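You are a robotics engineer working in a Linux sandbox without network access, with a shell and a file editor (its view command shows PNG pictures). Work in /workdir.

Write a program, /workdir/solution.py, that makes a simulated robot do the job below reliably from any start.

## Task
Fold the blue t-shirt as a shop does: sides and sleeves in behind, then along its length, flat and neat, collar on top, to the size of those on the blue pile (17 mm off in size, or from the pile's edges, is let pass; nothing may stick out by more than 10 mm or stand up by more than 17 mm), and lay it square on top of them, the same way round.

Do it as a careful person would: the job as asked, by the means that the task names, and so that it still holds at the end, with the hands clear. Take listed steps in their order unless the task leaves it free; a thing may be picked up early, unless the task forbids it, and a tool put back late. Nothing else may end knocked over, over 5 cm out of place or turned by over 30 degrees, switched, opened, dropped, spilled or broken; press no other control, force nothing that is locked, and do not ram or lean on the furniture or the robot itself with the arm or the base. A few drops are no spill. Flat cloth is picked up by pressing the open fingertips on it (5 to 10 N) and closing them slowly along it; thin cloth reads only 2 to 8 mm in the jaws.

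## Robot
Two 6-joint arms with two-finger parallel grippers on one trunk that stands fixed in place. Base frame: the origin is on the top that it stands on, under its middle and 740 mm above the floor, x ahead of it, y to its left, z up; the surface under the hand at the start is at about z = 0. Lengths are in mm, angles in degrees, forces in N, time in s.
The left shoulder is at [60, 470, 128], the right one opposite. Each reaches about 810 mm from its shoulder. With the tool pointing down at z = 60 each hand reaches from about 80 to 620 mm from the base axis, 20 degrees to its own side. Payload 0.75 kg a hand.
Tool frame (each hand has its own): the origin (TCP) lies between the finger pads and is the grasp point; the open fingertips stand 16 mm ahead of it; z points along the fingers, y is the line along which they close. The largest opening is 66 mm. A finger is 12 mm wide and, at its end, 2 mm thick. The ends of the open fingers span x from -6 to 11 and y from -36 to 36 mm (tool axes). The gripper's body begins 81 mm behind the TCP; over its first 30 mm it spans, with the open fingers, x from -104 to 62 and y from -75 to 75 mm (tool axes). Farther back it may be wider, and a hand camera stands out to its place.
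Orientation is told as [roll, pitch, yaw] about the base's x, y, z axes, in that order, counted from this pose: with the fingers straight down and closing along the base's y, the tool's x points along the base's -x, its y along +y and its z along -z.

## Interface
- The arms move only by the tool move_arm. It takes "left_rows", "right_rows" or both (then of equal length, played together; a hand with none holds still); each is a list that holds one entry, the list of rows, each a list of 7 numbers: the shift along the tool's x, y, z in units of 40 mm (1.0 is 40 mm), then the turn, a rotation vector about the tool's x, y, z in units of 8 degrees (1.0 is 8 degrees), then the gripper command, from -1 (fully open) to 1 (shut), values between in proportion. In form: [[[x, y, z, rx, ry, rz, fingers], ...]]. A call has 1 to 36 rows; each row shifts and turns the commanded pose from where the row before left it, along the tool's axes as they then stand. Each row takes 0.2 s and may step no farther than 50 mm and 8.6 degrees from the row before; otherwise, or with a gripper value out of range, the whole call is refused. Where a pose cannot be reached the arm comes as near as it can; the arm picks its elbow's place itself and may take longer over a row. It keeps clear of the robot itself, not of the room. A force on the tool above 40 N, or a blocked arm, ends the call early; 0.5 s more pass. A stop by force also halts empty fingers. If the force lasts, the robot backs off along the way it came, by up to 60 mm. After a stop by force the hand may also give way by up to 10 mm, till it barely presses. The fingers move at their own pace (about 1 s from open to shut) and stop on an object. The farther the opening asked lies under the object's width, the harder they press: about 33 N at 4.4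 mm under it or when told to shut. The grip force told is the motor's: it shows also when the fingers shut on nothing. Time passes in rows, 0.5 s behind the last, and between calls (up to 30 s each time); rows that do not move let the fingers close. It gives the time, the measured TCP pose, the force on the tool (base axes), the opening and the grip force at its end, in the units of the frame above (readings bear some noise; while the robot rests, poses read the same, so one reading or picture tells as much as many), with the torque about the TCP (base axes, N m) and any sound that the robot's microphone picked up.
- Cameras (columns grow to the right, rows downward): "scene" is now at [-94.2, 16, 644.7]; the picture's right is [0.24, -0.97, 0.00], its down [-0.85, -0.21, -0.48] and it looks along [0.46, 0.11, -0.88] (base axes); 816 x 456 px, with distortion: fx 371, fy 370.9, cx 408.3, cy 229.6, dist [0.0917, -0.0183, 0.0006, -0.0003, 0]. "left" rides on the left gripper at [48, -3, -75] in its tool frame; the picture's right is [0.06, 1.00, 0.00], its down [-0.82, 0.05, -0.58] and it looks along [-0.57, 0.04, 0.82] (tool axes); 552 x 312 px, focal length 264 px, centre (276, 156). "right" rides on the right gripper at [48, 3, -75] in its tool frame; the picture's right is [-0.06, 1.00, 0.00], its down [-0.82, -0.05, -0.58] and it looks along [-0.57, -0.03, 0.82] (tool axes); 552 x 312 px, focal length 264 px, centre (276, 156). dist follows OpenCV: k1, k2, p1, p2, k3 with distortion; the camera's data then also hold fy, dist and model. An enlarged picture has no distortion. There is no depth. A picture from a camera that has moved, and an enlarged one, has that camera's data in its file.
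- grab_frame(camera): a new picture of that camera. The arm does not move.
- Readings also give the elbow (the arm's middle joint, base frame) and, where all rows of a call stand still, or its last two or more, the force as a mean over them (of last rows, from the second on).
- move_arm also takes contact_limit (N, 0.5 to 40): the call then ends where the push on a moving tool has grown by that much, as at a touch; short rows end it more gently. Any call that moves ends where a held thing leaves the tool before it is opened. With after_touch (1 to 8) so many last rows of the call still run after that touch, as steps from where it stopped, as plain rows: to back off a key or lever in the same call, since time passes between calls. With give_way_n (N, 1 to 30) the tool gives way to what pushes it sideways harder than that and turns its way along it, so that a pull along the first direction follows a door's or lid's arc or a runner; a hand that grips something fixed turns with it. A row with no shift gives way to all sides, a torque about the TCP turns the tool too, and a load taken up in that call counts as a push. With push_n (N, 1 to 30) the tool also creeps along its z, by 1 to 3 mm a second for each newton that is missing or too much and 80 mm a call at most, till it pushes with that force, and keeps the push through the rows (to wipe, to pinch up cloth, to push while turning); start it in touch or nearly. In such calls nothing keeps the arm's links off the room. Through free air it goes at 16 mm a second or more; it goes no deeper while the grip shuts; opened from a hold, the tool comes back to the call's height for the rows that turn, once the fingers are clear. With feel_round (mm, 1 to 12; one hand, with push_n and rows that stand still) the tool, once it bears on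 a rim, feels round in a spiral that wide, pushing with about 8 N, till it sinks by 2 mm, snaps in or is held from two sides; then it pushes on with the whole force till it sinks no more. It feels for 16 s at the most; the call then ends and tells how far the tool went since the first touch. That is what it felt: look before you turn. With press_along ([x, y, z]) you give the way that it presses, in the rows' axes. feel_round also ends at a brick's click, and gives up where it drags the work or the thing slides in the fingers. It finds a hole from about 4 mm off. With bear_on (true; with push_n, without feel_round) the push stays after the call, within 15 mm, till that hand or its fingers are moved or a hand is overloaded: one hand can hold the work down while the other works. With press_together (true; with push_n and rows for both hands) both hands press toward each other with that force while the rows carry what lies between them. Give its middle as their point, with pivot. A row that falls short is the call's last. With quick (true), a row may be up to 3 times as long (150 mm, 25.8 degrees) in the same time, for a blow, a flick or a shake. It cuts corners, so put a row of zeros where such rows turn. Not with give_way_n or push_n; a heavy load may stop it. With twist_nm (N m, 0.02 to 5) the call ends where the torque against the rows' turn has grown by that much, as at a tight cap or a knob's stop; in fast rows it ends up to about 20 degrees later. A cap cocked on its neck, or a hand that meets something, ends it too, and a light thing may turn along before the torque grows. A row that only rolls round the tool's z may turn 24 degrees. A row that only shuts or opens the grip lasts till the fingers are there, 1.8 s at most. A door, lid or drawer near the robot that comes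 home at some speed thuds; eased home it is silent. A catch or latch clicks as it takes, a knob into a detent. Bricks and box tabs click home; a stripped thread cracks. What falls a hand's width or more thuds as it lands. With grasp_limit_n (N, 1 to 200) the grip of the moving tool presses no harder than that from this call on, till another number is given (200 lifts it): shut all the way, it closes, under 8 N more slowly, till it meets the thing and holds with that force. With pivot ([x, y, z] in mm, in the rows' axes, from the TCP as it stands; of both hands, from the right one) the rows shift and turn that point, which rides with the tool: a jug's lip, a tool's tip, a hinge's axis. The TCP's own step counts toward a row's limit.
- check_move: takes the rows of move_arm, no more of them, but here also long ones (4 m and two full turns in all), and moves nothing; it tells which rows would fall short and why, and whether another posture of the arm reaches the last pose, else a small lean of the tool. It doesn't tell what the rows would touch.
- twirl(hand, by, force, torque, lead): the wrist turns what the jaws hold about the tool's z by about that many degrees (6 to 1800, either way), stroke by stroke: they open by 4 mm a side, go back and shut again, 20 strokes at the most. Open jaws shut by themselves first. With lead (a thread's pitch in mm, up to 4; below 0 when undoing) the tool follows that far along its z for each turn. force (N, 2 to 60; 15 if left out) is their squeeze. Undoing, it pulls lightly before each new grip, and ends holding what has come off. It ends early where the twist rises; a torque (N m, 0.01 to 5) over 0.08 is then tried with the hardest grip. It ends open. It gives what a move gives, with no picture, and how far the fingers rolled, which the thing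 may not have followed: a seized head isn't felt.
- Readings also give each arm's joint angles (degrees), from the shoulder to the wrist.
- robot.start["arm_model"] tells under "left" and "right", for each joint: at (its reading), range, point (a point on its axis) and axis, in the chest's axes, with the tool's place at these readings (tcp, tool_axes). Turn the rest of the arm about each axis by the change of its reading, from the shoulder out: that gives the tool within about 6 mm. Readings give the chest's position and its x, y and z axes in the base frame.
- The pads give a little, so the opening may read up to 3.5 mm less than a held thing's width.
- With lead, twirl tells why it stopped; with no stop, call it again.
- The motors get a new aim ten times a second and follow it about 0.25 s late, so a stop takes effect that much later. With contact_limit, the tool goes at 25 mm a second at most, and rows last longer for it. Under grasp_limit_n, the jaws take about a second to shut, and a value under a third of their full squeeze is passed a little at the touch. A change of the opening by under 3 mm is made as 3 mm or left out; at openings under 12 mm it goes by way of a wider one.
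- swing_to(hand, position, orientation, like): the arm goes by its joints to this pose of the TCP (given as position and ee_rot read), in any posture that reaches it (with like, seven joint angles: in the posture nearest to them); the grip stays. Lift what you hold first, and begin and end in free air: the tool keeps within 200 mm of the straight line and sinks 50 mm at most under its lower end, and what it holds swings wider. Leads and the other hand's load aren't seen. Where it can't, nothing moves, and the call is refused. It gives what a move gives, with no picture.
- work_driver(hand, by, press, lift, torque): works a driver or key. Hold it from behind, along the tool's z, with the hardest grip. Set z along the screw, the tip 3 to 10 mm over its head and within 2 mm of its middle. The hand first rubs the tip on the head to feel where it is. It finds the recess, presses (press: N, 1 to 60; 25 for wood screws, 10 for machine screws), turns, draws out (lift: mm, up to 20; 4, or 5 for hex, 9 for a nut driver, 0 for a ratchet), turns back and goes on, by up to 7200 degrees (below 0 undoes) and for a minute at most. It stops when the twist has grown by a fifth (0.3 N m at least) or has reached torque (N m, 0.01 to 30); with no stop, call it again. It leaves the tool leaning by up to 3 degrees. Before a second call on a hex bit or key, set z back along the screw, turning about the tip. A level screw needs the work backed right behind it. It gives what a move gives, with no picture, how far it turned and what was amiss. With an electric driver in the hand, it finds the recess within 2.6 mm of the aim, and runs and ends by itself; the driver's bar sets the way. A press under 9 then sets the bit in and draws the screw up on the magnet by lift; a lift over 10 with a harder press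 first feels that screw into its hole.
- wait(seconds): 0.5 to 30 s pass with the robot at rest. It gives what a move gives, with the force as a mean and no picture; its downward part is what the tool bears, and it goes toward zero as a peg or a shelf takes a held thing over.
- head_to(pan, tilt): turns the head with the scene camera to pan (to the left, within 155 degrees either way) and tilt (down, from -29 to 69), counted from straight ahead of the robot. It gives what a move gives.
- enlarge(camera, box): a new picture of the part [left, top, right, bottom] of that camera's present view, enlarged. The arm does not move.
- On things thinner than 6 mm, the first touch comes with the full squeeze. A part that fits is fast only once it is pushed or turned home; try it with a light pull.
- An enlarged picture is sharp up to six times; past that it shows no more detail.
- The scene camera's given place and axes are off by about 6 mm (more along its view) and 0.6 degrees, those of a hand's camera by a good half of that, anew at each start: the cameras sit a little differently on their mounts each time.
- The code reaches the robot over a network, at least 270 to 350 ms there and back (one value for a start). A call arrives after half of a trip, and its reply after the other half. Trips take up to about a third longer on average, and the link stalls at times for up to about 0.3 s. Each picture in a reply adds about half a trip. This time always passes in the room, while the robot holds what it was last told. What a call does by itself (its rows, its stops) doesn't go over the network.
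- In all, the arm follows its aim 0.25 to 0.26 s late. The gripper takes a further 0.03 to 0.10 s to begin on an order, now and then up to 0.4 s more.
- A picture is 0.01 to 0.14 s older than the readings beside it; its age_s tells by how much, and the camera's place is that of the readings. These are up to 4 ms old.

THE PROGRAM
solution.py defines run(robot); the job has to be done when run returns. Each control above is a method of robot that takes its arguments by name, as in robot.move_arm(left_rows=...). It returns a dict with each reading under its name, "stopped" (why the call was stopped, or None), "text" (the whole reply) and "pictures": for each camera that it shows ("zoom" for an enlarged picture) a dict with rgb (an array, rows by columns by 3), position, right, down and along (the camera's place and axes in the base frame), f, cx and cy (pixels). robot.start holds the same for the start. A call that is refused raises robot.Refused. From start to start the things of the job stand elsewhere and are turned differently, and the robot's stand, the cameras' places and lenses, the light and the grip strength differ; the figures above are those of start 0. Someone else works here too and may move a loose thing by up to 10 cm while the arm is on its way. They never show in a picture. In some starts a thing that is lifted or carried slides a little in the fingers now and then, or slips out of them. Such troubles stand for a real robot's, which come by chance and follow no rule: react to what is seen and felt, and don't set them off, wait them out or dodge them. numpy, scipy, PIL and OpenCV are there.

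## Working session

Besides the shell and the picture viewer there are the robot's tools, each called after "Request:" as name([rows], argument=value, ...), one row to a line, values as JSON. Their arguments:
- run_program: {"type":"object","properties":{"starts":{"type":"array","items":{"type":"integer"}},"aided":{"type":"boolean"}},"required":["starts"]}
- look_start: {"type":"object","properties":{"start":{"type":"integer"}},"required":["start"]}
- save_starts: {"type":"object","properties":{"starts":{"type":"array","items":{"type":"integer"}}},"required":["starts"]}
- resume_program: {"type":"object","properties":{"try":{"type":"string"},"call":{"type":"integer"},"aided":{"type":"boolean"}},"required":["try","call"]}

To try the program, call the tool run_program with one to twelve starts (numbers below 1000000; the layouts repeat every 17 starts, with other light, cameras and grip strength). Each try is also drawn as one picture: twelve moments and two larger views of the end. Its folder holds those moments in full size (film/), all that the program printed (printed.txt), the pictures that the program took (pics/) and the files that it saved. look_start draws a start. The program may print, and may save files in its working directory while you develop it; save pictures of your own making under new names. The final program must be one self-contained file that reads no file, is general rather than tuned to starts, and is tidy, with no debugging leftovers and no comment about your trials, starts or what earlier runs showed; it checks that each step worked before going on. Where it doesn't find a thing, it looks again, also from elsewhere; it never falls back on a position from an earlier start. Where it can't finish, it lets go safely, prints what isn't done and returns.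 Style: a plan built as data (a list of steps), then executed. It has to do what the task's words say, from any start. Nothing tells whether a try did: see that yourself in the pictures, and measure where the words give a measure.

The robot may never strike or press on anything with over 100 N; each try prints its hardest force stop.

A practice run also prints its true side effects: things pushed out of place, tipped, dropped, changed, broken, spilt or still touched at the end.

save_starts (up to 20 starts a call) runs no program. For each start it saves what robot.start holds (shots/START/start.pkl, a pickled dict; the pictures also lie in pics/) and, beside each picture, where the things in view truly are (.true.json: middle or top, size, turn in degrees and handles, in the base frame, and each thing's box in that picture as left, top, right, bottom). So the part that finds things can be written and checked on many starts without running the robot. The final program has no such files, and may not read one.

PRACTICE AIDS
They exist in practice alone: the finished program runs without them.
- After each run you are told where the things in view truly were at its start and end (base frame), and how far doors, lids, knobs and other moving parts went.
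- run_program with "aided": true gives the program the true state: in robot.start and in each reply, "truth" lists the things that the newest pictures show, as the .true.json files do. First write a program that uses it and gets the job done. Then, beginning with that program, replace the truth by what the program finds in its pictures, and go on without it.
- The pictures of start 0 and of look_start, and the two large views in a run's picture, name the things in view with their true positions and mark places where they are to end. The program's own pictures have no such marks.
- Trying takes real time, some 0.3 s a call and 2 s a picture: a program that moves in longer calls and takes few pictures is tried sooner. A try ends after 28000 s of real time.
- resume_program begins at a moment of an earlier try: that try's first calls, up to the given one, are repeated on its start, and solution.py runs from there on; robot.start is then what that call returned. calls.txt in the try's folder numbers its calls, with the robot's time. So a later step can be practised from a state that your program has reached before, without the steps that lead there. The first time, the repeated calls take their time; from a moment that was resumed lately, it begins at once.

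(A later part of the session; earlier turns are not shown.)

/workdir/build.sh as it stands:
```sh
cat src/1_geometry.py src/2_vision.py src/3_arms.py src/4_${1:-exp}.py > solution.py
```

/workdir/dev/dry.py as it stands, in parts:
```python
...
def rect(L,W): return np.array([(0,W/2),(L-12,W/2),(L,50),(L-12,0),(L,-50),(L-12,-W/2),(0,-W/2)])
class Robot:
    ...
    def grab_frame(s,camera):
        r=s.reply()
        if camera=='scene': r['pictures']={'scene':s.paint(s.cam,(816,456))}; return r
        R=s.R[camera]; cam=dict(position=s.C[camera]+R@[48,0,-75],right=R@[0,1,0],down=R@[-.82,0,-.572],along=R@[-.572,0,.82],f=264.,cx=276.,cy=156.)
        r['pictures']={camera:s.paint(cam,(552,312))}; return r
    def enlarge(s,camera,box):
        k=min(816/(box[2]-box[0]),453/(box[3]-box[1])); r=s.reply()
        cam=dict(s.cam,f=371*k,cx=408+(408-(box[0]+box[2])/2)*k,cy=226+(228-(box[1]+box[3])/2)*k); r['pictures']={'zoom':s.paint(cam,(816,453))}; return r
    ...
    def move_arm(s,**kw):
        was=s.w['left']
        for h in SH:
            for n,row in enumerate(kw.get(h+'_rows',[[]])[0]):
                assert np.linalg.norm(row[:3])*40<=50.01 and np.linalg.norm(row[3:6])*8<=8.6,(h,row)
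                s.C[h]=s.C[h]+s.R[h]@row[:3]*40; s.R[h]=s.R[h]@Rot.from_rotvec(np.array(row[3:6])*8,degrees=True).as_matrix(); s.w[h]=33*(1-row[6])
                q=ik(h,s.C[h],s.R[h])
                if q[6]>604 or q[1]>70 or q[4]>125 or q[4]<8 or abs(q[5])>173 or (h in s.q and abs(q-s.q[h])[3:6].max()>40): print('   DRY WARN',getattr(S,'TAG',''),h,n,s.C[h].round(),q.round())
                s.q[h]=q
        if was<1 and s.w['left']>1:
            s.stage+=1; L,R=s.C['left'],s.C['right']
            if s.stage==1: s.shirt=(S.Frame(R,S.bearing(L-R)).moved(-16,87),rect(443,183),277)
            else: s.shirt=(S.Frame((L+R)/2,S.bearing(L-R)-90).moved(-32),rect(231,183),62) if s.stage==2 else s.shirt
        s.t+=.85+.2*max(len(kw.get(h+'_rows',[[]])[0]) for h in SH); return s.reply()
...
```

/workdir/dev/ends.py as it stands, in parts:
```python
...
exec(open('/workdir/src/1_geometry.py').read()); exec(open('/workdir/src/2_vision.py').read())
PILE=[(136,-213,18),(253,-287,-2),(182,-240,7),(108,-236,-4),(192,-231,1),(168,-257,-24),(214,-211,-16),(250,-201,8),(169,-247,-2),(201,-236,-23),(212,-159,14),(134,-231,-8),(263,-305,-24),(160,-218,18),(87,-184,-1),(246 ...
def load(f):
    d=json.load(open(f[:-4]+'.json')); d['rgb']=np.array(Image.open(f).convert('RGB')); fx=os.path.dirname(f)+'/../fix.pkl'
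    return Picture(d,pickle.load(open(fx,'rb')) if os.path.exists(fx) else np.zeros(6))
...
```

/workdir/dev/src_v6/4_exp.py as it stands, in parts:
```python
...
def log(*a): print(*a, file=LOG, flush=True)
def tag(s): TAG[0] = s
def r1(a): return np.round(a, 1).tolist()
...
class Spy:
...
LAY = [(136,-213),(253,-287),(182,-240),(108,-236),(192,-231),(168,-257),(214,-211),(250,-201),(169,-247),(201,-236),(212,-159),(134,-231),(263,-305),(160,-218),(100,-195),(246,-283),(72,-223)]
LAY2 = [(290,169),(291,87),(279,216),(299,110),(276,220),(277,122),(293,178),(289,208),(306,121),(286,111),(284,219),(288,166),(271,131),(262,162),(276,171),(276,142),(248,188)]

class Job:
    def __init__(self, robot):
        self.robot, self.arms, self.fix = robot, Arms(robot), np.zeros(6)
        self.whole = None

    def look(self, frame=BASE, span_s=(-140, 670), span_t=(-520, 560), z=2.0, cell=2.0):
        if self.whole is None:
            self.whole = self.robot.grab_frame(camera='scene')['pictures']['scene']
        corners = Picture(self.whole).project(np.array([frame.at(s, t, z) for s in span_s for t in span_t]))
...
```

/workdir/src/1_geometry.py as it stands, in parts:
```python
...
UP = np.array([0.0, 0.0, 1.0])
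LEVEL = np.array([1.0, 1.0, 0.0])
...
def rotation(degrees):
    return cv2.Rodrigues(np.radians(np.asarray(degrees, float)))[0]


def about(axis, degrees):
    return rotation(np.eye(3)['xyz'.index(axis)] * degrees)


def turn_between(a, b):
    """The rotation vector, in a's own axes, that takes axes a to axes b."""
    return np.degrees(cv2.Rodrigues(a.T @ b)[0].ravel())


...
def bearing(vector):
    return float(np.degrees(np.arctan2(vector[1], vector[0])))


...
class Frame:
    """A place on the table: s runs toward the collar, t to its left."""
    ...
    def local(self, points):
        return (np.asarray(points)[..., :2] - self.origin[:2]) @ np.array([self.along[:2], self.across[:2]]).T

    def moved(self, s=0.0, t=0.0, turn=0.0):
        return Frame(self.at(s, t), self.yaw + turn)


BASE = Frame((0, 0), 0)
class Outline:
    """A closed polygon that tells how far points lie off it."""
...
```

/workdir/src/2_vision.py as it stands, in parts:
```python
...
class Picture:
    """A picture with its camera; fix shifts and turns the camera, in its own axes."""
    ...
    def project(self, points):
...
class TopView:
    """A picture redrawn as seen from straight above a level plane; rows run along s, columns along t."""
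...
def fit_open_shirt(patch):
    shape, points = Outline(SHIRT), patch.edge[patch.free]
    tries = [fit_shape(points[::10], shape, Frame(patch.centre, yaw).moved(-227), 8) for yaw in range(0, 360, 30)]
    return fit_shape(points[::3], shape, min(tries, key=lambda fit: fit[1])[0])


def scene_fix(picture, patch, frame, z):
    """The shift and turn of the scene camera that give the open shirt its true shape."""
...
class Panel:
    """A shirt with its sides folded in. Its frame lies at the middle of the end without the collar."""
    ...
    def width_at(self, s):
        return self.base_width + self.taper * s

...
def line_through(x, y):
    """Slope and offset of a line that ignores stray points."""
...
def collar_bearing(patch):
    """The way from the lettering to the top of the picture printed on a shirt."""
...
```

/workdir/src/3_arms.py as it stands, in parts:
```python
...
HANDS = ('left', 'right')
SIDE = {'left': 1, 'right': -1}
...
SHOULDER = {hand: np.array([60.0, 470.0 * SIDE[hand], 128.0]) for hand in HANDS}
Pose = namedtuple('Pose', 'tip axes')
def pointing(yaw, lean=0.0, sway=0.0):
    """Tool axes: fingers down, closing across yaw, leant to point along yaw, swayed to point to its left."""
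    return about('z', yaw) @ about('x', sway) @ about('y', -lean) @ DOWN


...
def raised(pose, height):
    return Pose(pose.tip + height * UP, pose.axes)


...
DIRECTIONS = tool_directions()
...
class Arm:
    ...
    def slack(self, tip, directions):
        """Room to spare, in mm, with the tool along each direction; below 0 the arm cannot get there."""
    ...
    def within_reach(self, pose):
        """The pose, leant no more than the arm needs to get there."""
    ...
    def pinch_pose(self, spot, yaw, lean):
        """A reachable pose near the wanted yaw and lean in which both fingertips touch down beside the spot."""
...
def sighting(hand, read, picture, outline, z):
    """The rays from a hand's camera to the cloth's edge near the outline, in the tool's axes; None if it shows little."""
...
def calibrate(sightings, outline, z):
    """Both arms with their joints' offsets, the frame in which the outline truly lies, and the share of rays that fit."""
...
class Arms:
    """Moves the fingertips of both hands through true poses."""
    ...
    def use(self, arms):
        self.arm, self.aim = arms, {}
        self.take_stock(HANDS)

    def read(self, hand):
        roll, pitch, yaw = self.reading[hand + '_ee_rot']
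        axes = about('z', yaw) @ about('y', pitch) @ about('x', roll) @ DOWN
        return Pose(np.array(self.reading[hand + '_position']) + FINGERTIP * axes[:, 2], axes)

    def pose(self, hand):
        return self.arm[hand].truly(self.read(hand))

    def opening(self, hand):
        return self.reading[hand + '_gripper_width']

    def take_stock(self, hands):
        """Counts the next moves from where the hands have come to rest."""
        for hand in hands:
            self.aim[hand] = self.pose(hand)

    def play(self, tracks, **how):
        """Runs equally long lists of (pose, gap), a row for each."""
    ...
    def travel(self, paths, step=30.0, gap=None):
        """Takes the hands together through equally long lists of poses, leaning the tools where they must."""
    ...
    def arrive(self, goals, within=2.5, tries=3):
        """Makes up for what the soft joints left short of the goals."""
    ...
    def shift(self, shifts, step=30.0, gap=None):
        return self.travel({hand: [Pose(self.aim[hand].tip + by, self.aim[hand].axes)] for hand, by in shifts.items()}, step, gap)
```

```bash
cd /workdir && python - <<'E'
s=open('src/4_exp.py').read()
head=s[:s.index('class Job:')]
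body='''VIEWS = [(170, -60, -60, 10, -20, 150), (330, -70, -20, -20, 15, 260), (330, 70, 30, 20, 20, 140), (170, 70, 65, -10, -15, 270),
         (250, 0, 50, 25, -25, 200), (300, 0, 0, 0, 0, 290), (200, 0, -35, 25, 25, 230), (330, 0, -65, -5, 0, 130)]


class Job:
    def __init__(self, robot):
        self.robot, self.arms, self.fix = robot, Arms(robot), np.zeros(6)
        self.whole = None

    def look(self, frame=BASE, span_s=(-140, 670), span_t=(-520, 560), z=2.0, cell=2.0):
        corners = Picture(self.whole).project(np.array([frame.at(s, t, z) for s in span_s for t in span_t]))
        size = self.whole['rgb'].shape[1::-1]
        box = np.r_[np.clip(corners.min(0) - 8, 0, size), np.clip(corners.max(0) + 8, 0, size)]
        r = self.robot.enlarge(camera='scene', box=[int(v) for v in box])
        self.picture = Picture(r['pictures']['zoom'], self.fix)
        return TopView(self.picture, frame, span_s, span_t, z, cell)

    def park(self, hands=HANDS):
        tag('park')
        a = self.arms
        a.travel({h: [Pose(a.aim[h].tip * LEVEL + max(a.aim[h].tip[2], 140) * UP, a.aim[h].axes), Pose(np.array([340.0, 440 * SIDE[h], 220]), pointing(-90 * SIDE[h]))] for h in hands}, 45)

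    def tune(self, shirt, outline):
        a, seen = self.arms, []
        for h in HANDS:
            for s, t, turn, lean, sway, distance in VIEWS:
                spot = shirt.at(s, t); axes = pointing(bearing(spot - SHOULDER[h]) + turn, lean, sway)
                tip = np.maximum(spot - axes @ (-0.35, 0, 0.94) * distance, (150, -1000, 110))
                tag('view'); a.travel({h: [Pose(tip, axes)]}, 45)
                seen.append(sighting(h, a.read(h), Picture(self.robot.grab_frame(camera=h)['pictures'][h]), outline, 2))
            a.take_stock([h]); self.park([h])
        arms, frame, ok = calibrate([x for x in seen if x], outline, 2)
        log('tune', sum(x is not None for x in seen), ok, r1(frame.origin), frame.yaw, r1(arms['left'].offsets), r1(arms['right'].offsets))
        a.use(arms)
        given, fixed = Picture(self.whole), Picture(self.whole, self.fix)
        self.fix = np.r_[(frame.at(*fixed.position) - given.position) @ given.axes, turn_between(given.axes, about('z', frame.yaw) @ fixed.axes)]

    def squeeze(self, grips, gap, force):
        a = self.arms
        down = np.mean([-grips[h].axes[2] for h in grips], axis=0)
        how = dict(push_n=force, press_along=[float(v) for v in down / np.linalg.norm(down)])
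        def still(gaps): return {h: [(a.aim[h], w) for w in gaps] for h in grips}
        for n in range(4):
            before = {h: a.pose(h).tip[2] for h in grips}
            tag('press'); a.play(still([gap] * (9 if n == 0 else 4)), **how)
            if n and all(before[h] - a.pose(h).tip[2] < 0.8 for h in grips): break
        self.held.update({h: a.pose(h).tip for h in grips})
        tag('close'); a.play(still(list(np.linspace(gap, 0, int(gap / 15) + 2)[1:])), **how)
        tag('firm'); a.play(still([0]), grasp_limit_n=24)

    def pinch(self, grips, gap, force, least):
        a = self.arms
        grips = dict(grips); self.held = {}
        def over(height, hands=grips): return {h: raised(grips[h], height) for h in hands}
        def path(*heights, hands=grips): return {h: [over(z)[h] for z in heights] for h in hands}
        tag('over'); a.travel(path(110, 40), 45, gap); a.take_stock(grips)
        todo, story = list(grips), []
        for attempt in range(3):
            tag('near'); a.travel(path(10, hands=todo), 10); a.arrive(over(10, todo), 3, 2)
            self.squeeze({h: grips[h] for h in todo}, gap, force + 2 * attempt)
            a.take_stock(todo)
            log('   off', {h: r1(self.held[h] - grips[h].tip) for h in todo})
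            for h in todo: self.robot.grab_frame(camera=h)
            story.append(' '.join(f"{h[0]}{a.opening(h)}/{a.reading[h + '_gripper_force']:.0f}" for h in todo))
            todo = [h for h in todo if a.opening(h) < least]
            if not todo or attempt == 2: break
            tag('reopen'); a.play({h: [(a.aim[h], 20)] for h in todo}, grasp_limit_n=200)
            a.shift({h: 60 * UP for h in todo}, 20); a.take_stock(todo)
            for h in todo: grips[h] = Pose(grips[h].tip + (5, -10)[attempt] * grips[h].axes[:, 0] * LEVEL, grips[h].axes)
            a.travel(path(30, hands=todo), 10, gap); a.take_stock(todo)
        print('w', ' > '.join(story), end=' '); log('story', story)
        self.slid = {h: self.held[h] - grips[h].tip for h in grips}
        return min(a.opening(h) for h in grips) > .8

    def release(self, hands, gap, rise=50, wipe=None):
        a = self.arms
        tag('open'); a.play({h: [(a.aim[h], gap)] for h in hands}, grasp_limit_n=200)
        paths = {h: [raised(a.aim[h], rise)] for h in hands}
        if wipe is not None:
            paths = {h: [Pose(a.aim[h].tip + wipe + z * UP, a.aim[h].axes) for z in (0, rise)] for h in hands}
        tag('up'); a.travel(paths, 20)

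    def snap(self): self.robot.grab_frame(camera='scene')

    def panel(self, frame, span, z, name):
        view = self.look(frame, span, (-190, 190), z, 1.0)
        p = Panel(min(view.patches(), key=lambda q: np.linalg.norm(q.centre - frame.at(np.mean(span), 0)[:2])), frame.yaw)
        msg = f"{name}: o={r1(p.frame.origin[:2])} yaw={p.frame.yaw:.1f} L={p.length:.0f} w0={p.base_width:.0f} w1={p.width_at(p.length):.0f} out={p.sticks_out:.0f} skew={p.skew*180:.0f}"
        log(msg); print(msg)
        return p


def run(robot):
    try: attempt(Spy(robot))
    finally: pickle.dump(RAW, open('raw.pkl', 'wb'))


def attempt(robot):
    j = Job(robot); a = j.arms
    robot.head_to(pan=0, tilt=64); j.park()
    j.whole = robot.grab_frame(camera='scene')['pictures']['scene']; pic = Picture(j.whole)
    patches = TopView(pic, BASE, (-140, 670), (-520, 560), 2, 2).patches()
    shirt, miss = fit_open_shirt(patches[0]); around = patches[1].centre
    patch = j.look(shirt, (-20, 470), (-280, 280), 2, 1.5).patches()[0]
    shirt, miss = fit_open_shirt(patch); j.fix = scene_fix(j.picture, patch, shirt, 2)
    patch = TopView(Picture(j.picture.data, j.fix), shirt, (-20, 470), (-280, 280), 2, 1.0).patches()[0]
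    j.tune(shirt, Outline(patch.corners))
    shirt, miss2 = fit_open_shirt(j.look(shirt, (-40, 490), (-300, 300), 2, 1.5).patches()[0])
    log('shirt', r1(shirt.origin), shirt.yaw, miss, miss2, 'fix', r1(j.fix))
    pp = j.look(Frame(around, 0), (-200, 170), (-170, 200), 32, 1).patches()
    pp = min(pp, key=lambda q: np.linalg.norm(q.centre - around)); pile = Panel(pp, collar_bearing(pp))
    log('pile', r1(pile.frame.at(pile.length / 2, 0)), pile.frame.yaw, pile.length, pile.width, r1(pile.frame.local(pp.print).mean(0)))
    k = int(np.argmin(np.linalg.norm(np.array(LAY2) - shirt.at(232, 0)[:2], axis=1) + np.linalg.norm(np.array(LAY) - pile.frame.at(pile.length / 2, 0)[:2], axis=1)))
    pickle.dump(j.fix, open('fix.pkl', 'wb'))
    V = VARIANTS.get(k, VARIANTS[None]); print(k, *V.values())
    # sides
    grips = {'left': a.arm['left'].pinch_pose(shirt.at(402, -81, 2), shirt.yaw, 0), 'right': a.arm['right'].pinch_pose(shirt.at(24, -83, 2), shirt.yaw + 180, 15)}
    tag('turn'); a.travel({'left': [Pose(shirt.at(404, 60, 170), pointing(shirt.yaw))], 'right': [Pose(np.array([260., -80, 190]), pointing(120))]}, 45, 42)
    if not j.pinch(grips, 42, 6, 2.0): return
    s_at = {h: shirt.local(j.held[h])[0] for h in HANDS}; log('held', {h: r1(shirt.local(j.held[h])) for h in HANDS})
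    W = Frame((125, 0), 0)
    axes = {h: rotation([0, 0, -shirt.yaw]) @ grips[h].axes for h in HANDS}
    def line(keys, step=30, within=3):
        paths = {h: [Pose(W.at(s_at[h] + (V['taut'] if h == 'left' else 0), key[h][0], key[h][1]), axes[h]) for key in keys] for h in HANDS}
        a.travel(paths, step); tag('arrive'); a.arrive({h: paths[h][-1] for h in HANDS}, within, 2)
    def both(t, z, dl=0): return {'left': (t + dl, z), 'right': (t, z)}
    turn = {'left': 156.0, 'right': 160.0}; want = {'left': 172, 'right': 176}; dl = V['dl']
    tag('hang'); line([both(80, 220), both(10, 364), both(-24, 364, dl)], 35, 6)
    for again in range(2):
        tag('lay1'); line([{h: (turn[h] + 4 + (dl if h == 'left' else 0), turn[h]) for h in HANDS}])
        tag('lay2'); line([both(12, 12)], 25)
        view = j.look(W, (-30, 480), (-40, 260), 5, 1.0); patch = view.patches(4000)
        edge = W.local(np.vstack([p.edge[p.free] for p in patch])); edge = edge[(edge[:, 1] > 120) & (edge[:, 0] > 30) & (edge[:, 0] < 390)]
        slope, offset = line_through(*edge.T); got = {'right': offset + slope * 24, 'left': offset + slope * 400}
        print(f"edge {got['right']:.0f} {got['left']:.0f}", end=' '); log('edge', got)
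        if again or max(abs(got[h] - want[h]) for h in HANDS) < 7: break
        tag('back'); line([{h: (turn[h] + 4, turn[h] + 4) for h in HANDS}, {h: (turn[h] - 50, turn[h] + 60) for h in HANDS}], 35, 20)
        for h in HANDS: turn[h] += want[h] - got[h]
    j.release(HANDS, 22); j.park()
    strip = j.panel(W.moved(0, 88), (-40, 490), 4, 'strip')
    # length
    gap, fold = V['gap'], strip.length - 232
    lean = {'left': 40, 'right': 30}
    half = {'left': strip.width_at(fold) / 2 - 26, 'right': strip.width_at(fold) / 2 - V['inset']}
    grips = {h: a.arm[h].pinch_pose(strip.frame.at(fold, SIDE[h] * half[h], 8), strip.frame.yaw - 90 * SIDE[h], lean[h]) for h in HANDS}
    if not j.pinch(grips, gap, 8, 4.0): return
    at = {h: strip.frame.local(j.held[h]) for h in HANDS}; log('held', {h: r1(at[h]) for h in HANDS}, 'fold', fold)
    mid = np.mean([at[h][0] for h in HANDS]); free = strip.length - mid - gap / 2
    def pair(F, s, z, more=0): return {h: Pose(F.at(s, at[h][1] + SIDE[h] * V['spread'], z), pointing(F.yaw - 90 * SIDE[h], lean[h] + SIDE[h] * more)) for h in HANDS}
    def go(keys, step=30, within=4):
        a.travel({h: [key[h] for key in keys] for h in HANDS}, step); tag('arrive')
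        a.arrive({h: a.arm[h].within_reach(keys[-1][h]) for h in HANDS}, within, 2)
    C = pile.frame.moved(pile.length / 2); top = 42; left = a.arm['left']
    end = 119 - free
    def easy(pose):
        got = left.within_reach(pose)
        return left.slack(got.tip, got.axes[None, :, 2])[0] > -3 and got.axes[2, 2] < -0.48 and np.linalg.norm(turn_between(pose.axes, got.axes)) < 38
    short = next(d for d in range(0, 200, 2) if easy(pair(C, end + d, top + 12, 5)['left']))
    drag = short - 6 if short > 10 else 0
    Q = C.moved(short, drag * -at['right'][1] / 105)
    def can(s, t): return left.slack(pair(Q.moved(0, t), s, top + free - 8)['left'].tip, DIRECTIONS).max() > 2
    start = next((s for s in range(128, 104, -2) if can(s, 0)), 106); aside = next(d for d in range(0, 200, 2) if can(start, d))
    print('short', short, 'start', start, 'aside', aside); log('short', short, 'start', start, 'aside', aside, 'C', r1(C.origin), C.yaw, 'free', free)
    tag('lift'); go([pair(strip.frame, mid, free + 75)], 30, 6); j.look(strip.frame, (mid - 200, mid + 200), (-150, 150), 150, 2)
    tag('carry'); go([pair(Q.moved(0, aside), start, top + free + 25, 10)]); j.snap()
    tag('lay'); go([pair(Q.moved(0, aside), start, top + free - 8, 10), pair(Q, end + 110, top + 85, 10), pair(Q, end + 35, top + 25, 8), pair(Q, end, top + 14, 5)], 22, 3)
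    j.look(C, (-170, 230), (-170, 170), 55, 1.0)
    wipe = -V['wipe'] * C.along if V['wipe'] else None
    if drag:
        j.release(['left'], 30); j.park(['left'])
        goal = Pose(pair(C, end + 6, top + 14)['right'].tip, pair(C, end, top, 5)['right'].axes)
        tag('drag'); a.travel({'right': [goal]}, 12); a.arrive({'right': a.arm['right'].within_reach(goal)}, 3)
        j.look(C, (-170, 230), (-170, 170), 55, 1.0)
        j.release(['right'], 30, wipe=wipe)
    else:
        j.release(HANDS, 30, wipe=wipe)
    j.park()
    j.look(C, (-170, 230), (-170, 170), 55, 1.0); j.snap()
    log('time', a.reading['time_s'], 'real', round(time.time() - T0[0]))

VARIANTS = {None: dict(taut=0, dl=16, gap=52, inset=26, spread=4, wipe=0)}
for n, k in enumerate((0, 3, 14, 16, 13, 11, 1, 5, 12, 15, 4, 10)):
    VARIANTS[k] = dict(taut=(-2, 5)[n % 2], dl=(16, 16, 4, 4)[n % 4], gap=52, inset=40 if k in (3, 16) else 26, spread=(4, 4, 7)[n % 3], wipe=(0, 25)[n // 3 % 2])
'''
open('src/4_exp.py','w').write(head+body)
s=open('dev/dry.py').read()
s=s.replace("q[6]>604 or","q[6]>604 or abs(q[0])>76.8 or")
s=s.replace("rect(443,183)","rect(443,176)").replace(".moved(-16,87)",".moved(-22,78)")
open('dev/dry.py','w').write(s)
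E
sh build.sh && time python dev/dry.py 0 16 12 14 5 2>&1 | cut -c1-200 | tail -40; grep tune /tmp/log.txt
```

```text
   DRY WARN ['lay1'] right 29 [ 149. -472. -433.] [  -1.   98.  106. -171.    2.  -10.  411.]
   DRY WARN ['lay1'] right 30 [ 149. -493. -456.] [-14. 102.  99.  -9.   3. 177. 437.]
   DRY WARN ['lay1'] right 31 [ 149. -514. -478.] [-25. 106.  91.  -4.  10. 162. 467.]
   DRY WARN ['lay1'] right 32 [ 150. -535. -501.] [-34. 110.  80.  -3.  19. 153. 500.]
   DRY WARN ['lay1'] right 33 [ 150. -556. -524.] [-42. 116.  67.  -3.  30. 146. 537.]
   DRY WARN ['lay1'] right 34 [ 150. -577. -547.] [-48. 124.  48.  -2.  45. 141. 576.]
   DRY WARN ['lay1'] right 35 [ 150. -597. -570.] [-53. 140.  13.  -2.  67. 137. 616.]
   DRY WARN ['lay1'] right 0 [ 149. -618. -593.] [-57. 139.  13.  -2.  72. 134. 659.]
   DRY WARN ['lay1'] right 1 [ 149. -638. -616.] [-60. 139.  13.  -2.  77. 132. 702.]
   DRY WARN ['lay1'] right 2 [ 149. -659. -639.] [-63. 138.  13.  -1.  82. 130. 747.]
   DRY WARN ['lay1'] right 3 [ 149. -679. -663.] [-66. 138.  13.  -1.  87. 129. 792.]
   DRY WARN ['lay2'] right 0 [ 149. -661. -644.] [-64. 138.  13.  -1.  82. 130. 753.]
   DRY WARN ['lay2'] right 1 [ 149. -643. -626.] [-62. 139.  13.  -1.  78. 131. 714.]
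   DRY WARN ['lay2'] right 2 [ 149. -624. -607.] [-59. 139.  13.  -1.  73. 133. 677.]
   DRY WARN ['lay2'] right 3 [ 149. -606. -589.] [-56. 140.  13.  -1.  68. 135. 640.]
   DRY WARN ['lay2'] right 4 [ 149. -588. -571.] [-52. 137.  21.  -1.  59. 138. 604.]
   DRY WARN ['lay2'] right 5 [ 149. -569. -553.] [-48. 124.  51.  -1.  39. 142. 569.]
   DRY WARN ['lay2'] right 6 [ 149. -550. -534.] [-42. 117.  67.  -0.  26. 146. 536.]
   DRY WARN ['lay2'] right 7 [ 149. -532. -516.] [-35. 113.  78.   1.  16. 151. 506.]
   DRY WARN ['lay2'] right 8 [ 149. -513. -499.] [-27. 109.  87.   3.   7. 156. 477.]
   DRY WARN ['lay2'] right 9 [ 148. -495. -481.] [-17. 106.  95. 106.   1.  62. 452.]
   DRY WARN ['lay2'] right 10 [ 147. -476. -463.] [ -8. 104. 101. 162.   6.  14. 430.]
   DRY WARN ['lay2'] right 11 [ 147. -458. -445.] [  2. 101. 106. 165.  10.  21. 410.]
   DRY WARN ['lay2'] right 12 [ 147. -440. -428.] [ 12.  98. 111. 166.  13.  29. 392.]
   DRY WARN ['lay2'] right 13 [ 146. -422. -410.] [ 22.  94. 115. 167.  15.  38. 376.]
   DRY WARN ['lay2'] right 14 [ 146. -404. -392.] [ 32.  91. 118. 168.  15.  46. 363.]
   DRY WARN ['lay2'] right 15 [ 146. -386. -375.] [ 40.  86. 120. 169.  13.  53. 352.]
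   DRY WARN ['lay2'] right 16 [ 145. -368. -357.] [ 47.  82. 122. 170.  10.  59. 344.]
   DRY WARN ['lay2'] right 17 [ 145. -350. -340.] [ 54.  78. 123. 172.   6.  63. 339.]
   DRY WARN ['lay2'] right 18 [ 144. -332. -322.] [  59.   73.  124. -165.    1.   45.  338.]
   DRY WARN ['lay2'] right 19 [ 145. -315. -305.] [  60.   69.  124.   17.    3. -136.  335.]
   DRY WARN ['lay2'] right 20 [ 146. -298. -287.] [  59.   65.  125.   42.    6. -161.  330.]
   DRY WARN ['lay2'] right 23 [ 148. -249. -235.] [  57.   54.  127.   52.   18. -173.  324.]
   DRY WARN ['lay2'] right 24 [ 148. -232. -218.] [  56.   51.  126.   53.   22. -174.  326.]
   DRY WARN ['lay2'] right 25 [ 149. -215. -201.] [  56.   49.  126.   54.   26. -175.  328.]
   DRY WARN ['lay2'] right 26 [ 149. -199. -184.] [  55.   46.  125.   55.   30. -175.  332.]
   DRY WARN ['lay2'] right 27 [ 150. -182. -166.] [  55.   44.  124.   56.   34. -175.  336.]
   DRY WARN ['lay2'] right 28 [ 150. -166. -149.] [  54.   42.  123.   57.   38. -175.  342.]
edge 1007 48 strip: o=[127.4, 89.3] yaw=0.7 L=444 w0=176 w1=176 out=1 skew=0
w l6/0 r6/0 short 0 start 128 aside 0
tune 16 1.0 [-0.4, -0.4, 0.0] -0.026897356686561125 [-0.0, 0.0, -0.0, -0.0, 0.0, 0.0] [0.0, 0.1, -0.1, -0.0, 0.1, 0.0]
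tune 15 1.0 [-0.9, -0.4, 0.0] -0.07721669807096987 [-0.1, 0.0, -0.0, -0.0, -0.0, -0.0] [-0.0, 0.1, -0.1, 0.0, 0.1, 0.0]
tune 16 1.0 [-0.3, -0.6, 0.0] 0.04051408234937526 [-0.0, 0.0, -0.1, -0.0, 0.0, -0.0] [0.0, 0.1, -0.1, -0.0, 0.1, 0.0]
tune 15 0.9862745098039216 [-0.7, -0.0, 0.0] -0.06226792791517255 [-0.1, 0.1, -0.1, -0.0, 0.0, 0.0] [-0.0, 0.1, -0.1, 0.0, 0.1, 0.0]
tune 16 0.9902687673772012 [0.1, -0.6, 0.0] 0.07945785619855883 [0.0, 0.0, -0.0, -0.0, 0.0, 0.0] [0.0, 0.1, -0.1, 0.0, 0.1, 0.0]
real	0m19.818s
user	0m23.591s
sys	0m0.923s
```

```bash
cd /workdir && sed -i 's/turn\[h\] += want\[h\] - got\[h\]/turn[h] += np.clip(want[h] - got[h], -25, 25)/' src/4_exp.py && sh build.sh && python dev/dry.py 0 16 12 14 5 1 15 2>&1 | cut -c1-160 | grep -v "^edge" | awk '/DRY/{n++; if(n>14) next} {print}'
```

```text
===== 0
0 -2 16 52 26 4 0
w l3.5/0 r3.5/0 edge 1673 58 edge 1673 58 strip: o=[129.3, 89.4] yaw=0.7 L=443 w0=176 w1=177 out=1 skew=-0
w l6/0 r6/0 short 72 start 128 aside 0
===== 16
16 5 4 52 40 4 25
w l3.5/0 r3.5/0 edge 1166 -24 edge 1166 -24 strip: o=[131.3, 89.1] yaw=0.7 L=443 w0=177 w1=176 out=1 skew=2
w l6/0 r6/0 short 138 start 128 aside 0
===== 12
12 -2 16 52 26 7 0
w l3.5/0 r3.5/0 edge 1044 34 edge 1044 34 strip: o=[128.5, 89.2] yaw=0.8 L=443 w0=176 w1=176 out=1 skew=0
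w l6/0 r6/0 short 0 start 106 aside 64
===== 14
14 -2 4 52 26 7 0
w l3.5/0 r3.5/0 edge 1029 86 edge 1029 86 strip: o=[127.4, 89.8] yaw=0.5 L=443 w0=176 w1=177 out=1 skew=-0
w l6/0 r6/0 short 58 start 128 aside 0
===== 5
5 5 4 52 26 4 0
w l3.5/0 r3.5/0 edge 1007 48 edge 1007 48 strip: o=[127.5, 89.2] yaw=0.7 L=444 w0=176 w1=176 out=1 skew=0
w l6/0 r6/0 short 0 start 128 aside 0
===== 1
1 -2 4 52 26 4 0
w l3.5/0 r3.5/0 edge 259 183 edge 259 183 strip: o=[127.0, 89.4] yaw=0.4 L=443 w0=176 w1=176 out=1 skew=1
w l6/0 r6/0 short 0 start 128 aside 0
===== 15
15 5 16 52 26 4 25
w l3.5/0 r3.5/0 edge 1254 26 edge 1254 26 strip: o=[129.4, 89.2] yaw=0.6 L=443 w0=177 w1=176 out=1 skew=-0
w l6/0 r6/0 short 16 start 128 aside 0
```

Request:
run_program(starts=[0,3,14,16,13,11,1,5,12,15,4,10], aided=true)

```text
start 0: the program ran to its end; ended at 155 s after 91 calls; force stops 0; side effects: none; picture: runs/011_start0/film.png
truly, at the start (base frame, mm): blue t-shirt middle [290.0, 169.0, 2.0], its own corners (two of the hem, then the upper outer ends) [[40.0, 306.0, 2.0], [80.0, -24.0, 2.0], [434.0, -68.0, 3.0], [374.0, 433.0, 3.0]], the middle of its top edge [491.0, 193.0, 2.0], 100% lying open; folded blue t-shirt middle [136.0, -213.0, 31.0], turned -72.0 degrees; folded blue t-shirt middle [150.0, -214.0, 10.0], turned -74.0 degrees
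truly, at the end (base frame, mm): blue t-shirt middle [142.0, -216.0, 54.0], its own corners (two of the hem, then the upper outer ends) [[224.0, -147.0, 51.0], [259.0, -235.0, 48.0], [174.0, -152.0, 62.0], [196.0, -223.0, 47.0]], the middle of its top edge [247.0, -195.0, 44.0], 26% lying open; folded blue t-shirt middle [136.0, -213.0, 31.0], turned -72.0 degrees; folded blue t-shirt middle [150.0, -214.0, 10.0], turned -74.0 degrees
0 -2 16 52 26 4 0
w l3.3/21 r3.0/21 edge 170 166 strip: o=[125.6, 82.8] yaw=-0.3 L=444 w0=177 w1=171 out=3 skew=-5
w l5.4/21 r6.9/19 short 62 start 128 aside 0

start 3: the program ran to its end; ended at 175 s after 98 calls; force stops 0; side effects: none; picture: runs/011_start3/film.png
truly, at the start (base frame, mm): blue t-shirt middle [299.0, 110.0, 2.0], its own corners (two of the hem, then the upper outer ends) [[81.0, 295.0, 2.0], [55.0, -37.0, 2.0], [394.0, -150.0, 3.0], [433.0, 353.0, 3.0]], the middle of its top edge [501.0, 95.0, 2.0], 100% lying open; folded blue t-shirt middle [108.0, -236.0, 31.0], turned -94.0 degrees; folded blue t-shirt middle [117.0, -249.0, 10.0], turned -97.0 degrees
truly, at the end (base frame, mm): blue t-shirt middle [113.0, -238.0, 53.0], its own corners (two of the hem, then the upper outer ends) [[212.0, -207.0, 51.0], [198.0, -299.0, 53.0], [179.0, -200.0, 57.0], [187.0, -274.0, 49.0]], the middle of its top edge [222.0, -235.0, 47.0], 28% lying open; folded blue t-shirt middle [105.0, -236.0, 31.0], turned -94.0 degrees; folded blue t-shirt middle [116.0, -248.0, 10.0], turned -96.0 degrees
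3 5 16 52 40 4 0
w l3.0/32 r3.0/31 edge 174 154 edge 166 149 strip: o=[130.9, 83.0] yaw=-1.6 L=442 w0=169 w1=160 out=11 skew=-10
w l5.5/28 r5.9/28 short 58 start 128 aside 0

start 14: the program ran to its end; ended at 182 s after 99 calls; force stops 0; side effects: none; picture: runs/011_start14/film.png
truly, at the start (base frame, mm): blue t-shirt middle [276.0, 171.0, 2.0], its own corners (two of the hem, then the upper outer ends) [[-4.0, 226.0, 2.0], [134.0, -77.0, 2.0], [485.0, -11.0, 3.0], [275.0, 448.0, 3.0]], the middle of its top edge [460.0, 255.0, 2.0], 100% lying open
truly, at the end (base frame, mm): blue t-shirt middle [94.0, -190.0, 54.0], its own corners (two of the hem, then the upper outer ends) [[192.0, -157.0, 49.0], [179.0, -228.0, 51.0], [146.0, -136.0, 64.0], [170.0, -226.0, 52.0]], the middle of its top edge [204.0, -180.0, 43.0], 26% lying open; folded blue t-shirt middle [89.0, -184.0, 31.0], turned -92.0 degrees; folded blue t-shirt middle [99.0, -194.0, 10.0], turned -94.0 degrees
14 -2 4 52 26 7 0
w l3.2/21 r3.7/21 edge 167 155 edge 167 154 strip: o=[125.5, 84.0] yaw=-0.7 L=440 w0=167 w1=153 out=14 skew=-10
w l6.0/21 r6.7/21 short 56 start 128 aside 0

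start 16: the program ran to its end; ended at 179 s after 102 calls; force stops 0; side effects: none; picture: runs/011_start16/film.png
truly, at the start (base frame, mm): blue t-shirt middle [248.0, 188.0, 2.0], its own corners (two of the hem, then the upper outer ends) [[-29.0, 258.0, 2.0], [94.0, -52.0, 2.0], [447.0, -4.0, 3.0], [261.0, 465.0, 3.0]], the middle of its top edge [436.0, 263.0, 2.0], 100% lying open; folded blue t-shirt middle [72.0, -223.0, 31.0], turned -72.0 degrees; folded blue t-shirt middle [85.0, -224.0, 10.0], turned -74.0 degrees
truly, at the end (base frame, mm): blue t-shirt middle [72.0, -228.0, 45.0], its own corners (two of the hem, then the upper outer ends) [[125.0, -151.0, 4.0], [169.0, -275.0, 17.0], [126.0, -193.0, 15.0], [134.0, -255.0, 36.0]], the middle of its top edge [162.0, -203.0, 2.0], 26% lying open; folded blue t-shirt middle [0.0, -273.0, 31.0], turned -71.0 degrees; folded blue t-shirt middle [16.0, -272.0, 10.0], turned -74.0 degrees
16 5 4 52 40 4 25
w l6.1/5 r5.1/4 edge 163 166 edge 162 156 strip: o=[129.9, 82.6] yaw=-0.8 L=440 w0=163 w1=160 out=4 skew=-6
w l6.7/12 r6.4/15 short 138 start 128 aside 0

start 13: the program ran to its end; ended at 178 s after 101 calls; force stops 0; side effects: none; picture: runs/011_start13/film.png
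truly, at the start (base frame, mm): blue t-shirt middle [262.0, 162.0, 2.0], its own corners (two of the hem, then the upper outer ends) [[-14.0, 234.0, 2.0], [106.0, -77.0, 2.0], [460.0, -32.0, 3.0], [277.0, 439.0, 3.0]], the middle of its top edge [451.0, 236.0, 2.0], 100% lying open; folded blue t-shirt middle [160.0, -218.0, 31.0], turned -72.0 degrees; folded blue t-shirt middle [173.0, -218.0, 10.0], turned -75.0 degrees
truly, at the end (base frame, mm): blue t-shirt middle [164.0, -227.0, 54.0], its own corners (two of the hem, then the upper outer ends) [[258.0, -168.0, 50.0], [281.0, -271.0, 54.0], [211.0, -173.0, 56.0], [235.0, -222.0, 47.0]], the middle of its top edge [259.0, -194.0, 52.0], 27% lying open; folded blue t-shirt middle [151.0, -222.0, 31.0], turned -71.0 degrees; folded blue t-shirt middle [165.0, -222.0, 10.0], turned -74.0 degrees
13 -2 16 52 26 4 25
w l3.0/20 r3.4/21 edge 179 164 edge 164 156 strip: o=[127.3, 83.5] yaw=-1.0 L=452 w0=164 w1=160 out=2 skew=-9
w l5.3/20 r6.8/21 short 50 start 128 aside 0

start 11: the program ran to its end; ended at 154 s after 91 calls; force stops 0; side effects: none; picture: runs/011_start11/film.png
truly, at the start (base frame, mm): blue t-shirt middle [288.0, 166.0, 2.0], its own corners (two of the hem, then the upper outer ends) [[18.0, 258.0, 2.0], [115.0, -61.0, 2.0], [471.0, -42.0, 3.0], [324.0, 441.0, 3.0]], the middle of its top edge [482.0, 225.0, 2.0], 100% lying open; folded blue t-shirt middle [134.0, -231.0, 31.0], turned -98.0 degrees; folded blue t-shirt middle [143.0, -246.0, 10.0], turned -101.0 degrees
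truly, at the end (base frame, mm): blue t-shirt middle [128.0, -245.0, 52.0], its own corners (two of the hem, then the upper outer ends) [[244.0, -224.0, 50.0], [220.0, -335.0, 51.0], [194.0, -223.0, 55.0], [192.0, -255.0, 47.0]], the middle of its top edge [228.0, -264.0, 51.0], 28% lying open; folded blue t-shirt middle [133.0, -231.0, 31.0], turned -98.0 degrees; folded blue t-shirt middle [143.0, -246.0, 10.0], turned -101.0 degrees
11 5 16 52 26 7 25
w l3.3/21 r3.6/21 edge 171 166 strip: o=[128.4, 83.4] yaw=0.1 L=452 w0=178 w1=166 out=2 skew=-10
w l5.6/21 r6.9/22 short 26 start 128 aside 0

start 1: the program ran to its end; ended at 167 s after 96 calls; force stops 0; side effects: none; picture: runs/011_start1/film.png
truly, at the start (base frame, mm): blue t-shirt middle [291.0, 87.0, 2.0], its own corners (two of the hem, then the upper outer ends) [[37.0, 216.0, 2.0], [87.0, -113.0, 2.0], [443.0, -145.0, 3.0], [366.0, 354.0, 3.0]], the middle of its top edge [492.0, 118.0, 2.0], 100% lying open; folded blue t-shirt middle [253.0, -287.0, 31.0], turned -92.0 degrees; folded blue t-shirt middle [263.0, -297.0, 10.0], turned -94.0 degrees
truly, at the end (base frame, mm): blue t-shirt middle [248.0, -294.0, 55.0], its own corners (two of the hem, then the upper outer ends) [[347.0, -268.0, 46.0], [317.0, -355.0, 45.0], [326.0, -268.0, 58.0], [274.0, -352.0, 66.0]], the middle of its top edge [355.0, -284.0, 43.0], 26% lying open; folded blue t-shirt middle [252.0, -287.0, 31.0], turned -92.0 degrees; folded blue t-shirt middle [263.0, -297.0, 10.0], turned -94.0 degrees
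1 -2 4 52 26 4 0
w l3.1/31 r3.1/30 edge 168 153 edge 164 149 strip: o=[127.9, 84.2] yaw=-1.6 L=443 w0=160 w1=155 out=22 skew=-10
w l6.0/27 r6.2/23 short 0 start 128 aside 0

start 5: the program ran to its end; ended at 172 s after 95 calls; force stops 0; side effects: none; picture: runs/011_start5/film.png
truly, at the start (base frame, mm): blue t-shirt middle [277.0, 122.0, 2.0], its own corners (two of the hem, then the upper outer ends) [[9.0, 220.0, 2.0], [98.0, -101.0, 2.0], [455.0, -91.0, 3.0], [320.0, 395.0, 3.0]], the middle of its top edge [472.0, 176.0, 2.0], 100% lying open; folded blue t-shirt middle [168.0, -257.0, 31.0], turned -114.0 degrees; folded blue t-shirt middle [173.0, -264.0, 10.0], turned -117.0 degrees
truly, at the end (base frame, mm): blue t-shirt middle [158.0, -257.0, 54.0], its own corners (two of the hem, then the upper outer ends) [[298.0, -230.0, 46.0], [223.0, -377.0, 43.0], [228.0, -247.0, 51.0], [172.0, -293.0, 47.0]], the middle of its top edge [255.0, -293.0, 47.0], 28% lying open; folded blue t-shirt middle [168.0, -257.0, 31.0], turned -115.0 degrees; folded blue t-shirt middle [173.0, -264.0, 10.0], turned -117.0 degrees
5 5 4 52 26 4 0
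w l5.3/6 r5.5/4 edge 163 167 edge 164 157 strip: o=[127.0, 79.4] yaw=-0.2 L=454 w0=172 w1=157 out=2 skew=-22
w l7.6/10 r7.6/14 short 0 start 128 aside 0

start 12: the program ran to its end; ended at 174 s after 92 calls; force stops 0; side effects: none; picture: runs/011_start12/film.png
truly, at the start (base frame, mm): blue t-shirt middle [271.0, 131.0, 2.0], its own corners (two of the hem, then the upper outer ends) [[1.0, 222.0, 2.0], [99.0, -96.0, 2.0], [455.0, -77.0, 3.0], [305.0, 405.0, 2.0]], the middle of its top edge [465.0, 190.0, 2.0], 100% lying open; folded blue t-shirt middle [263.0, -305.0, 31.0], turned -114.0 degrees; folded blue t-shirt middle [268.0, -311.0, 10.0], turned -117.0 degrees
truly, at the end (base frame, mm): blue t-shirt middle [254.0, -296.0, 56.0], its own corners (two of the hem, then the upper outer ends) [[367.0, -263.0, 46.0], [321.0, -364.0, 58.0], [325.0, -291.0, 68.0], [278.0, -327.0, 48.0]], the middle of its top edge [345.0, -353.0, 43.0], 28% lying open; folded blue t-shirt middle [263.0, -304.0, 31.0], turned -114.0 degrees; folded blue t-shirt middle [268.0, -311.0, 10.0], turned -117.0 degrees
12 -2 16 52 26 7 0
w l3.6/21 r3.7/19 edge 174 161 edge 169 155 strip: o=[129.8, 86.2] yaw=-2.0 L=443 w0=168 w1=166 out=1 skew=1
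w l6.1/25 r7.1/21 short 0 start 106 aside 68

start 15: the program ran to its end; ended at 161 s after 87 calls; force stops 0; side effects: none; picture: runs/011_start15/film.png
truly, at the start (base frame, mm): blue t-shirt middle [276.0, 142.0, 2.0], its own corners (two of the hem, then the upper outer ends) [[15.0, 257.0, 2.0], [84.0, -69.0, 2.0], [441.0, -81.0, 3.0], [336.0, 413.0, 3.0]], the middle of its top edge [474.0, 184.0, 2.0], 100% lying open; folded blue t-shirt middle [246.0, -283.0, 31.0], turned -63.0 degrees; folded blue t-shirt middle [258.0, -289.0, 10.0], turned -66.0 degrees
truly, at the end (base frame, mm): blue t-shirt middle [248.0, -296.0, 53.0], its own corners (two of the hem, then the upper outer ends) [[319.0, -202.0, 58.0], [383.0, -325.0, 46.0], [304.0, -248.0, 52.0], [305.0, -269.0, 47.0]], the middle of its top edge [334.0, -246.0, 49.0], 29% lying open; folded blue t-shirt middle [245.0, -283.0, 31.0], turned -63.0 degrees; folded blue t-shirt middle [258.0, -289.0, 10.0], turned -66.0 degrees
15 5 16 52 26 4 25
w l2.9/26 r3.2/26 edge 174 167 strip: o=[129.6, 86.4] yaw=-0.9 L=442 w0=180 w1=176 out=4 skew=-7
w l5.4/24 r6.8/24 short 8 start 128 aside 0

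start 4: the program ran to its end; ended at 165 s after 96 calls; force stops 0; side effects: none; picture: runs/011_start4/film.png
truly, at the start (base frame, mm): blue t-shirt middle [276.0, 220.0, 2.0], its own corners (two of the hem, then the upper outer ends) [[2.0, 301.0, 2.0], [112.0, -14.0, 2.0], [467.0, 20.0, 3.0], [301.0, 496.0, 3.0]], the middle of its top edge [467.0, 287.0, 2.0], 100% lying open; folded blue t-shirt middle [192.0, -231.0, 31.0], turned -89.0 degrees; folded blue t-shirt middle [203.0, -239.0, 10.0], turned -92.0 degrees
truly, at the end (base frame, mm): blue t-shirt middle [179.0, -243.0, 55.0], its own corners (two of the hem, then the upper outer ends) [[258.0, -206.0, 48.0], [260.0, -336.0, 28.0], [264.0, -223.0, 46.0], [216.0, -266.0, 46.0]], the middle of its top edge [285.0, -226.0, 43.0], 28% lying open; folded blue t-shirt middle [192.0, -231.0, 31.0], turned -89.0 degrees; folded blue t-shirt middle [203.0, -239.0, 10.0], turned -92.0 degrees
4 -2 4 52 26 4 25
w l3.2/26 r3.5/28 edge 165 162 edge 167 156 strip: o=[118.6, 80.5] yaw=-0.1 L=444 w0=174 w1=156 out=10 skew=-19
w l6.4/28 r5.8/29 short 0 start 128 aside 0

start 10: the program ran to its end; ended at 174 s after 97 calls; force stops 0; side effects: none; picture: runs/011_start10/film.png
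truly, at the start (base frame, mm): blue t-shirt middle [284.0, 219.0, 2.0], its own corners (two of the hem, then the upper outer ends) [[12.0, 307.0, 2.0], [114.0, -10.0, 2.0], [470.0, 14.0, 3.0], [316.0, 494.0, 3.0]], the middle of its top edge [477.0, 281.0, 2.0], 100% lying open; folded blue t-shirt middle [212.0, -159.0, 31.0], turned -76.0 degrees; folded blue t-shirt middle [226.0, -158.0, 10.0], turned -79.0 degrees
truly, at the end (base frame, mm): blue t-shirt middle [204.0, -164.0, 54.0], its own corners (two of the hem, then the upper outer ends) [[290.0, -75.0, 50.0], [322.0, -189.0, 55.0], [245.0, -111.0, 57.0], [278.0, -159.0, 51.0]], the middle of its top edge [301.0, -139.0, 48.0], 28% lying open; folded blue t-shirt middle [211.0, -159.0, 31.0], turned -76.0 degrees; folded blue t-shirt middle [226.0, -158.0, 10.0], turned -79.0 degrees
10 5 4 52 26 7 25
w l3.1/26 r3.4/31 edge 171 157 edge 163 152 strip: o=[127.9, 76.4] yaw=0.1 L=447 w0=170 w1=158 out=2 skew=-19
w l5.9/26 r6.2/28 short 0 start 128 aside 0
```

```bash
cd /workdir && sed -i 's/(87,-184,-1)/(89,-184,-2)/' dev/ends.py && COLS=4 CELL=0.8 FAR=175 Z=55 python dev/ends.py 011 -1 0 3 14 16 13 11 1 5 12 15 4 10 && cat > dev/truth.py <<'E'
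import sys,pickle,glob,numpy as np
for d in sorted(glob.glob(f'/workdir/runs/{sys.argv[1]}_start*'),key=lambda d:int(d.split('start')[-1])):
    raw=pickle.load(open(d+'/raw.pkl','rb')); T=[r[3]['truth'] for r in raw if r[3].get('truth')][-1]
    s=[t for t in T if t['name']=='blue t-shirt']
    if s: print(d.split('start')[-1],{k:v for k,v in s[0].items() if k in('top_z','corners')})
E
python dev/truth.py 011
```

```text
0 {'corners': [[201.0, -94.0, 48.0], [36.0, -158.0, 67.0], [79.0, -326.0, 68.0], [262.0, -282.0, 47.0]], 'top_z': 85.0}
1 {'corners': [[349.0, -197.0, 47.0], [154.0, -213.0, 62.0], [149.0, -362.0, 61.0], [338.0, -400.0, 51.0]], 'top_z': 77.0}
3 {'corners': [[202.0, -128.0, 48.0], [16.0, -156.0, 58.0], [7.0, -312.0, 58.0], [205.0, -342.0, 56.0]], 'top_z': 77.0}
4 {'corners': [[278.0, -148.0, 61.0], [74.0, -162.0, 57.0], [84.0, -323.0, 57.0], [278.0, -351.0, 35.0]], 'top_z': 76.0}
5 {'corners': [[104.0, -151.0, 59.0], [41.0, -292.0, 59.0], [204.0, -389.0, 41.0], [297.0, -199.0, 47.0]], 'top_z': 80.0}
10 {'corners': [[282.0, -55.0, 58.0], [84.0, -119.0, 53.0], [132.0, -273.0, 50.0], [315.0, -243.0, 65.0]], 'top_z': 81.0}
11 {'corners': [[55.0, -142.0, 60.0], [9.0, -297.0, 63.0], [198.0, -363.0, 25.0], [246.0, -174.0, 41.0]], 'top_z': 82.0}
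12 {'corners': [[198.0, -194.0, 55.0], [135.0, -341.0, 59.0], [313.0, -426.0, 49.0], [382.0, -270.0, 56.0]], 'top_z': 82.0}
13 {'corners': [[231.0, -110.0, 66.0], [49.0, -176.0, 58.0], [84.0, -324.0, 61.0], [273.0, -305.0, 27.0]], 'top_z': 80.0}
14 {'corners': [[198.0, -97.0, 65.0], [-9.0, -118.0, 57.0], [-1.0, -273.0, 64.0], [197.0, -277.0, 53.0]], 'top_z': 76.0}
15 {'corners': [[269.0, -159.0, 65.0], [116.0, -261.0, 51.0], [190.0, -410.0, 58.0], [384.0, -336.0, 42.0]], 'top_z': 76.0}
16 {'corners': [[132.0, -111.0, 8.0], [-40.0, -181.0, 53.0], [2.0, -329.0, 59.0], [178.0, -310.0, 17.0]], 'top_z': 76.0}
```

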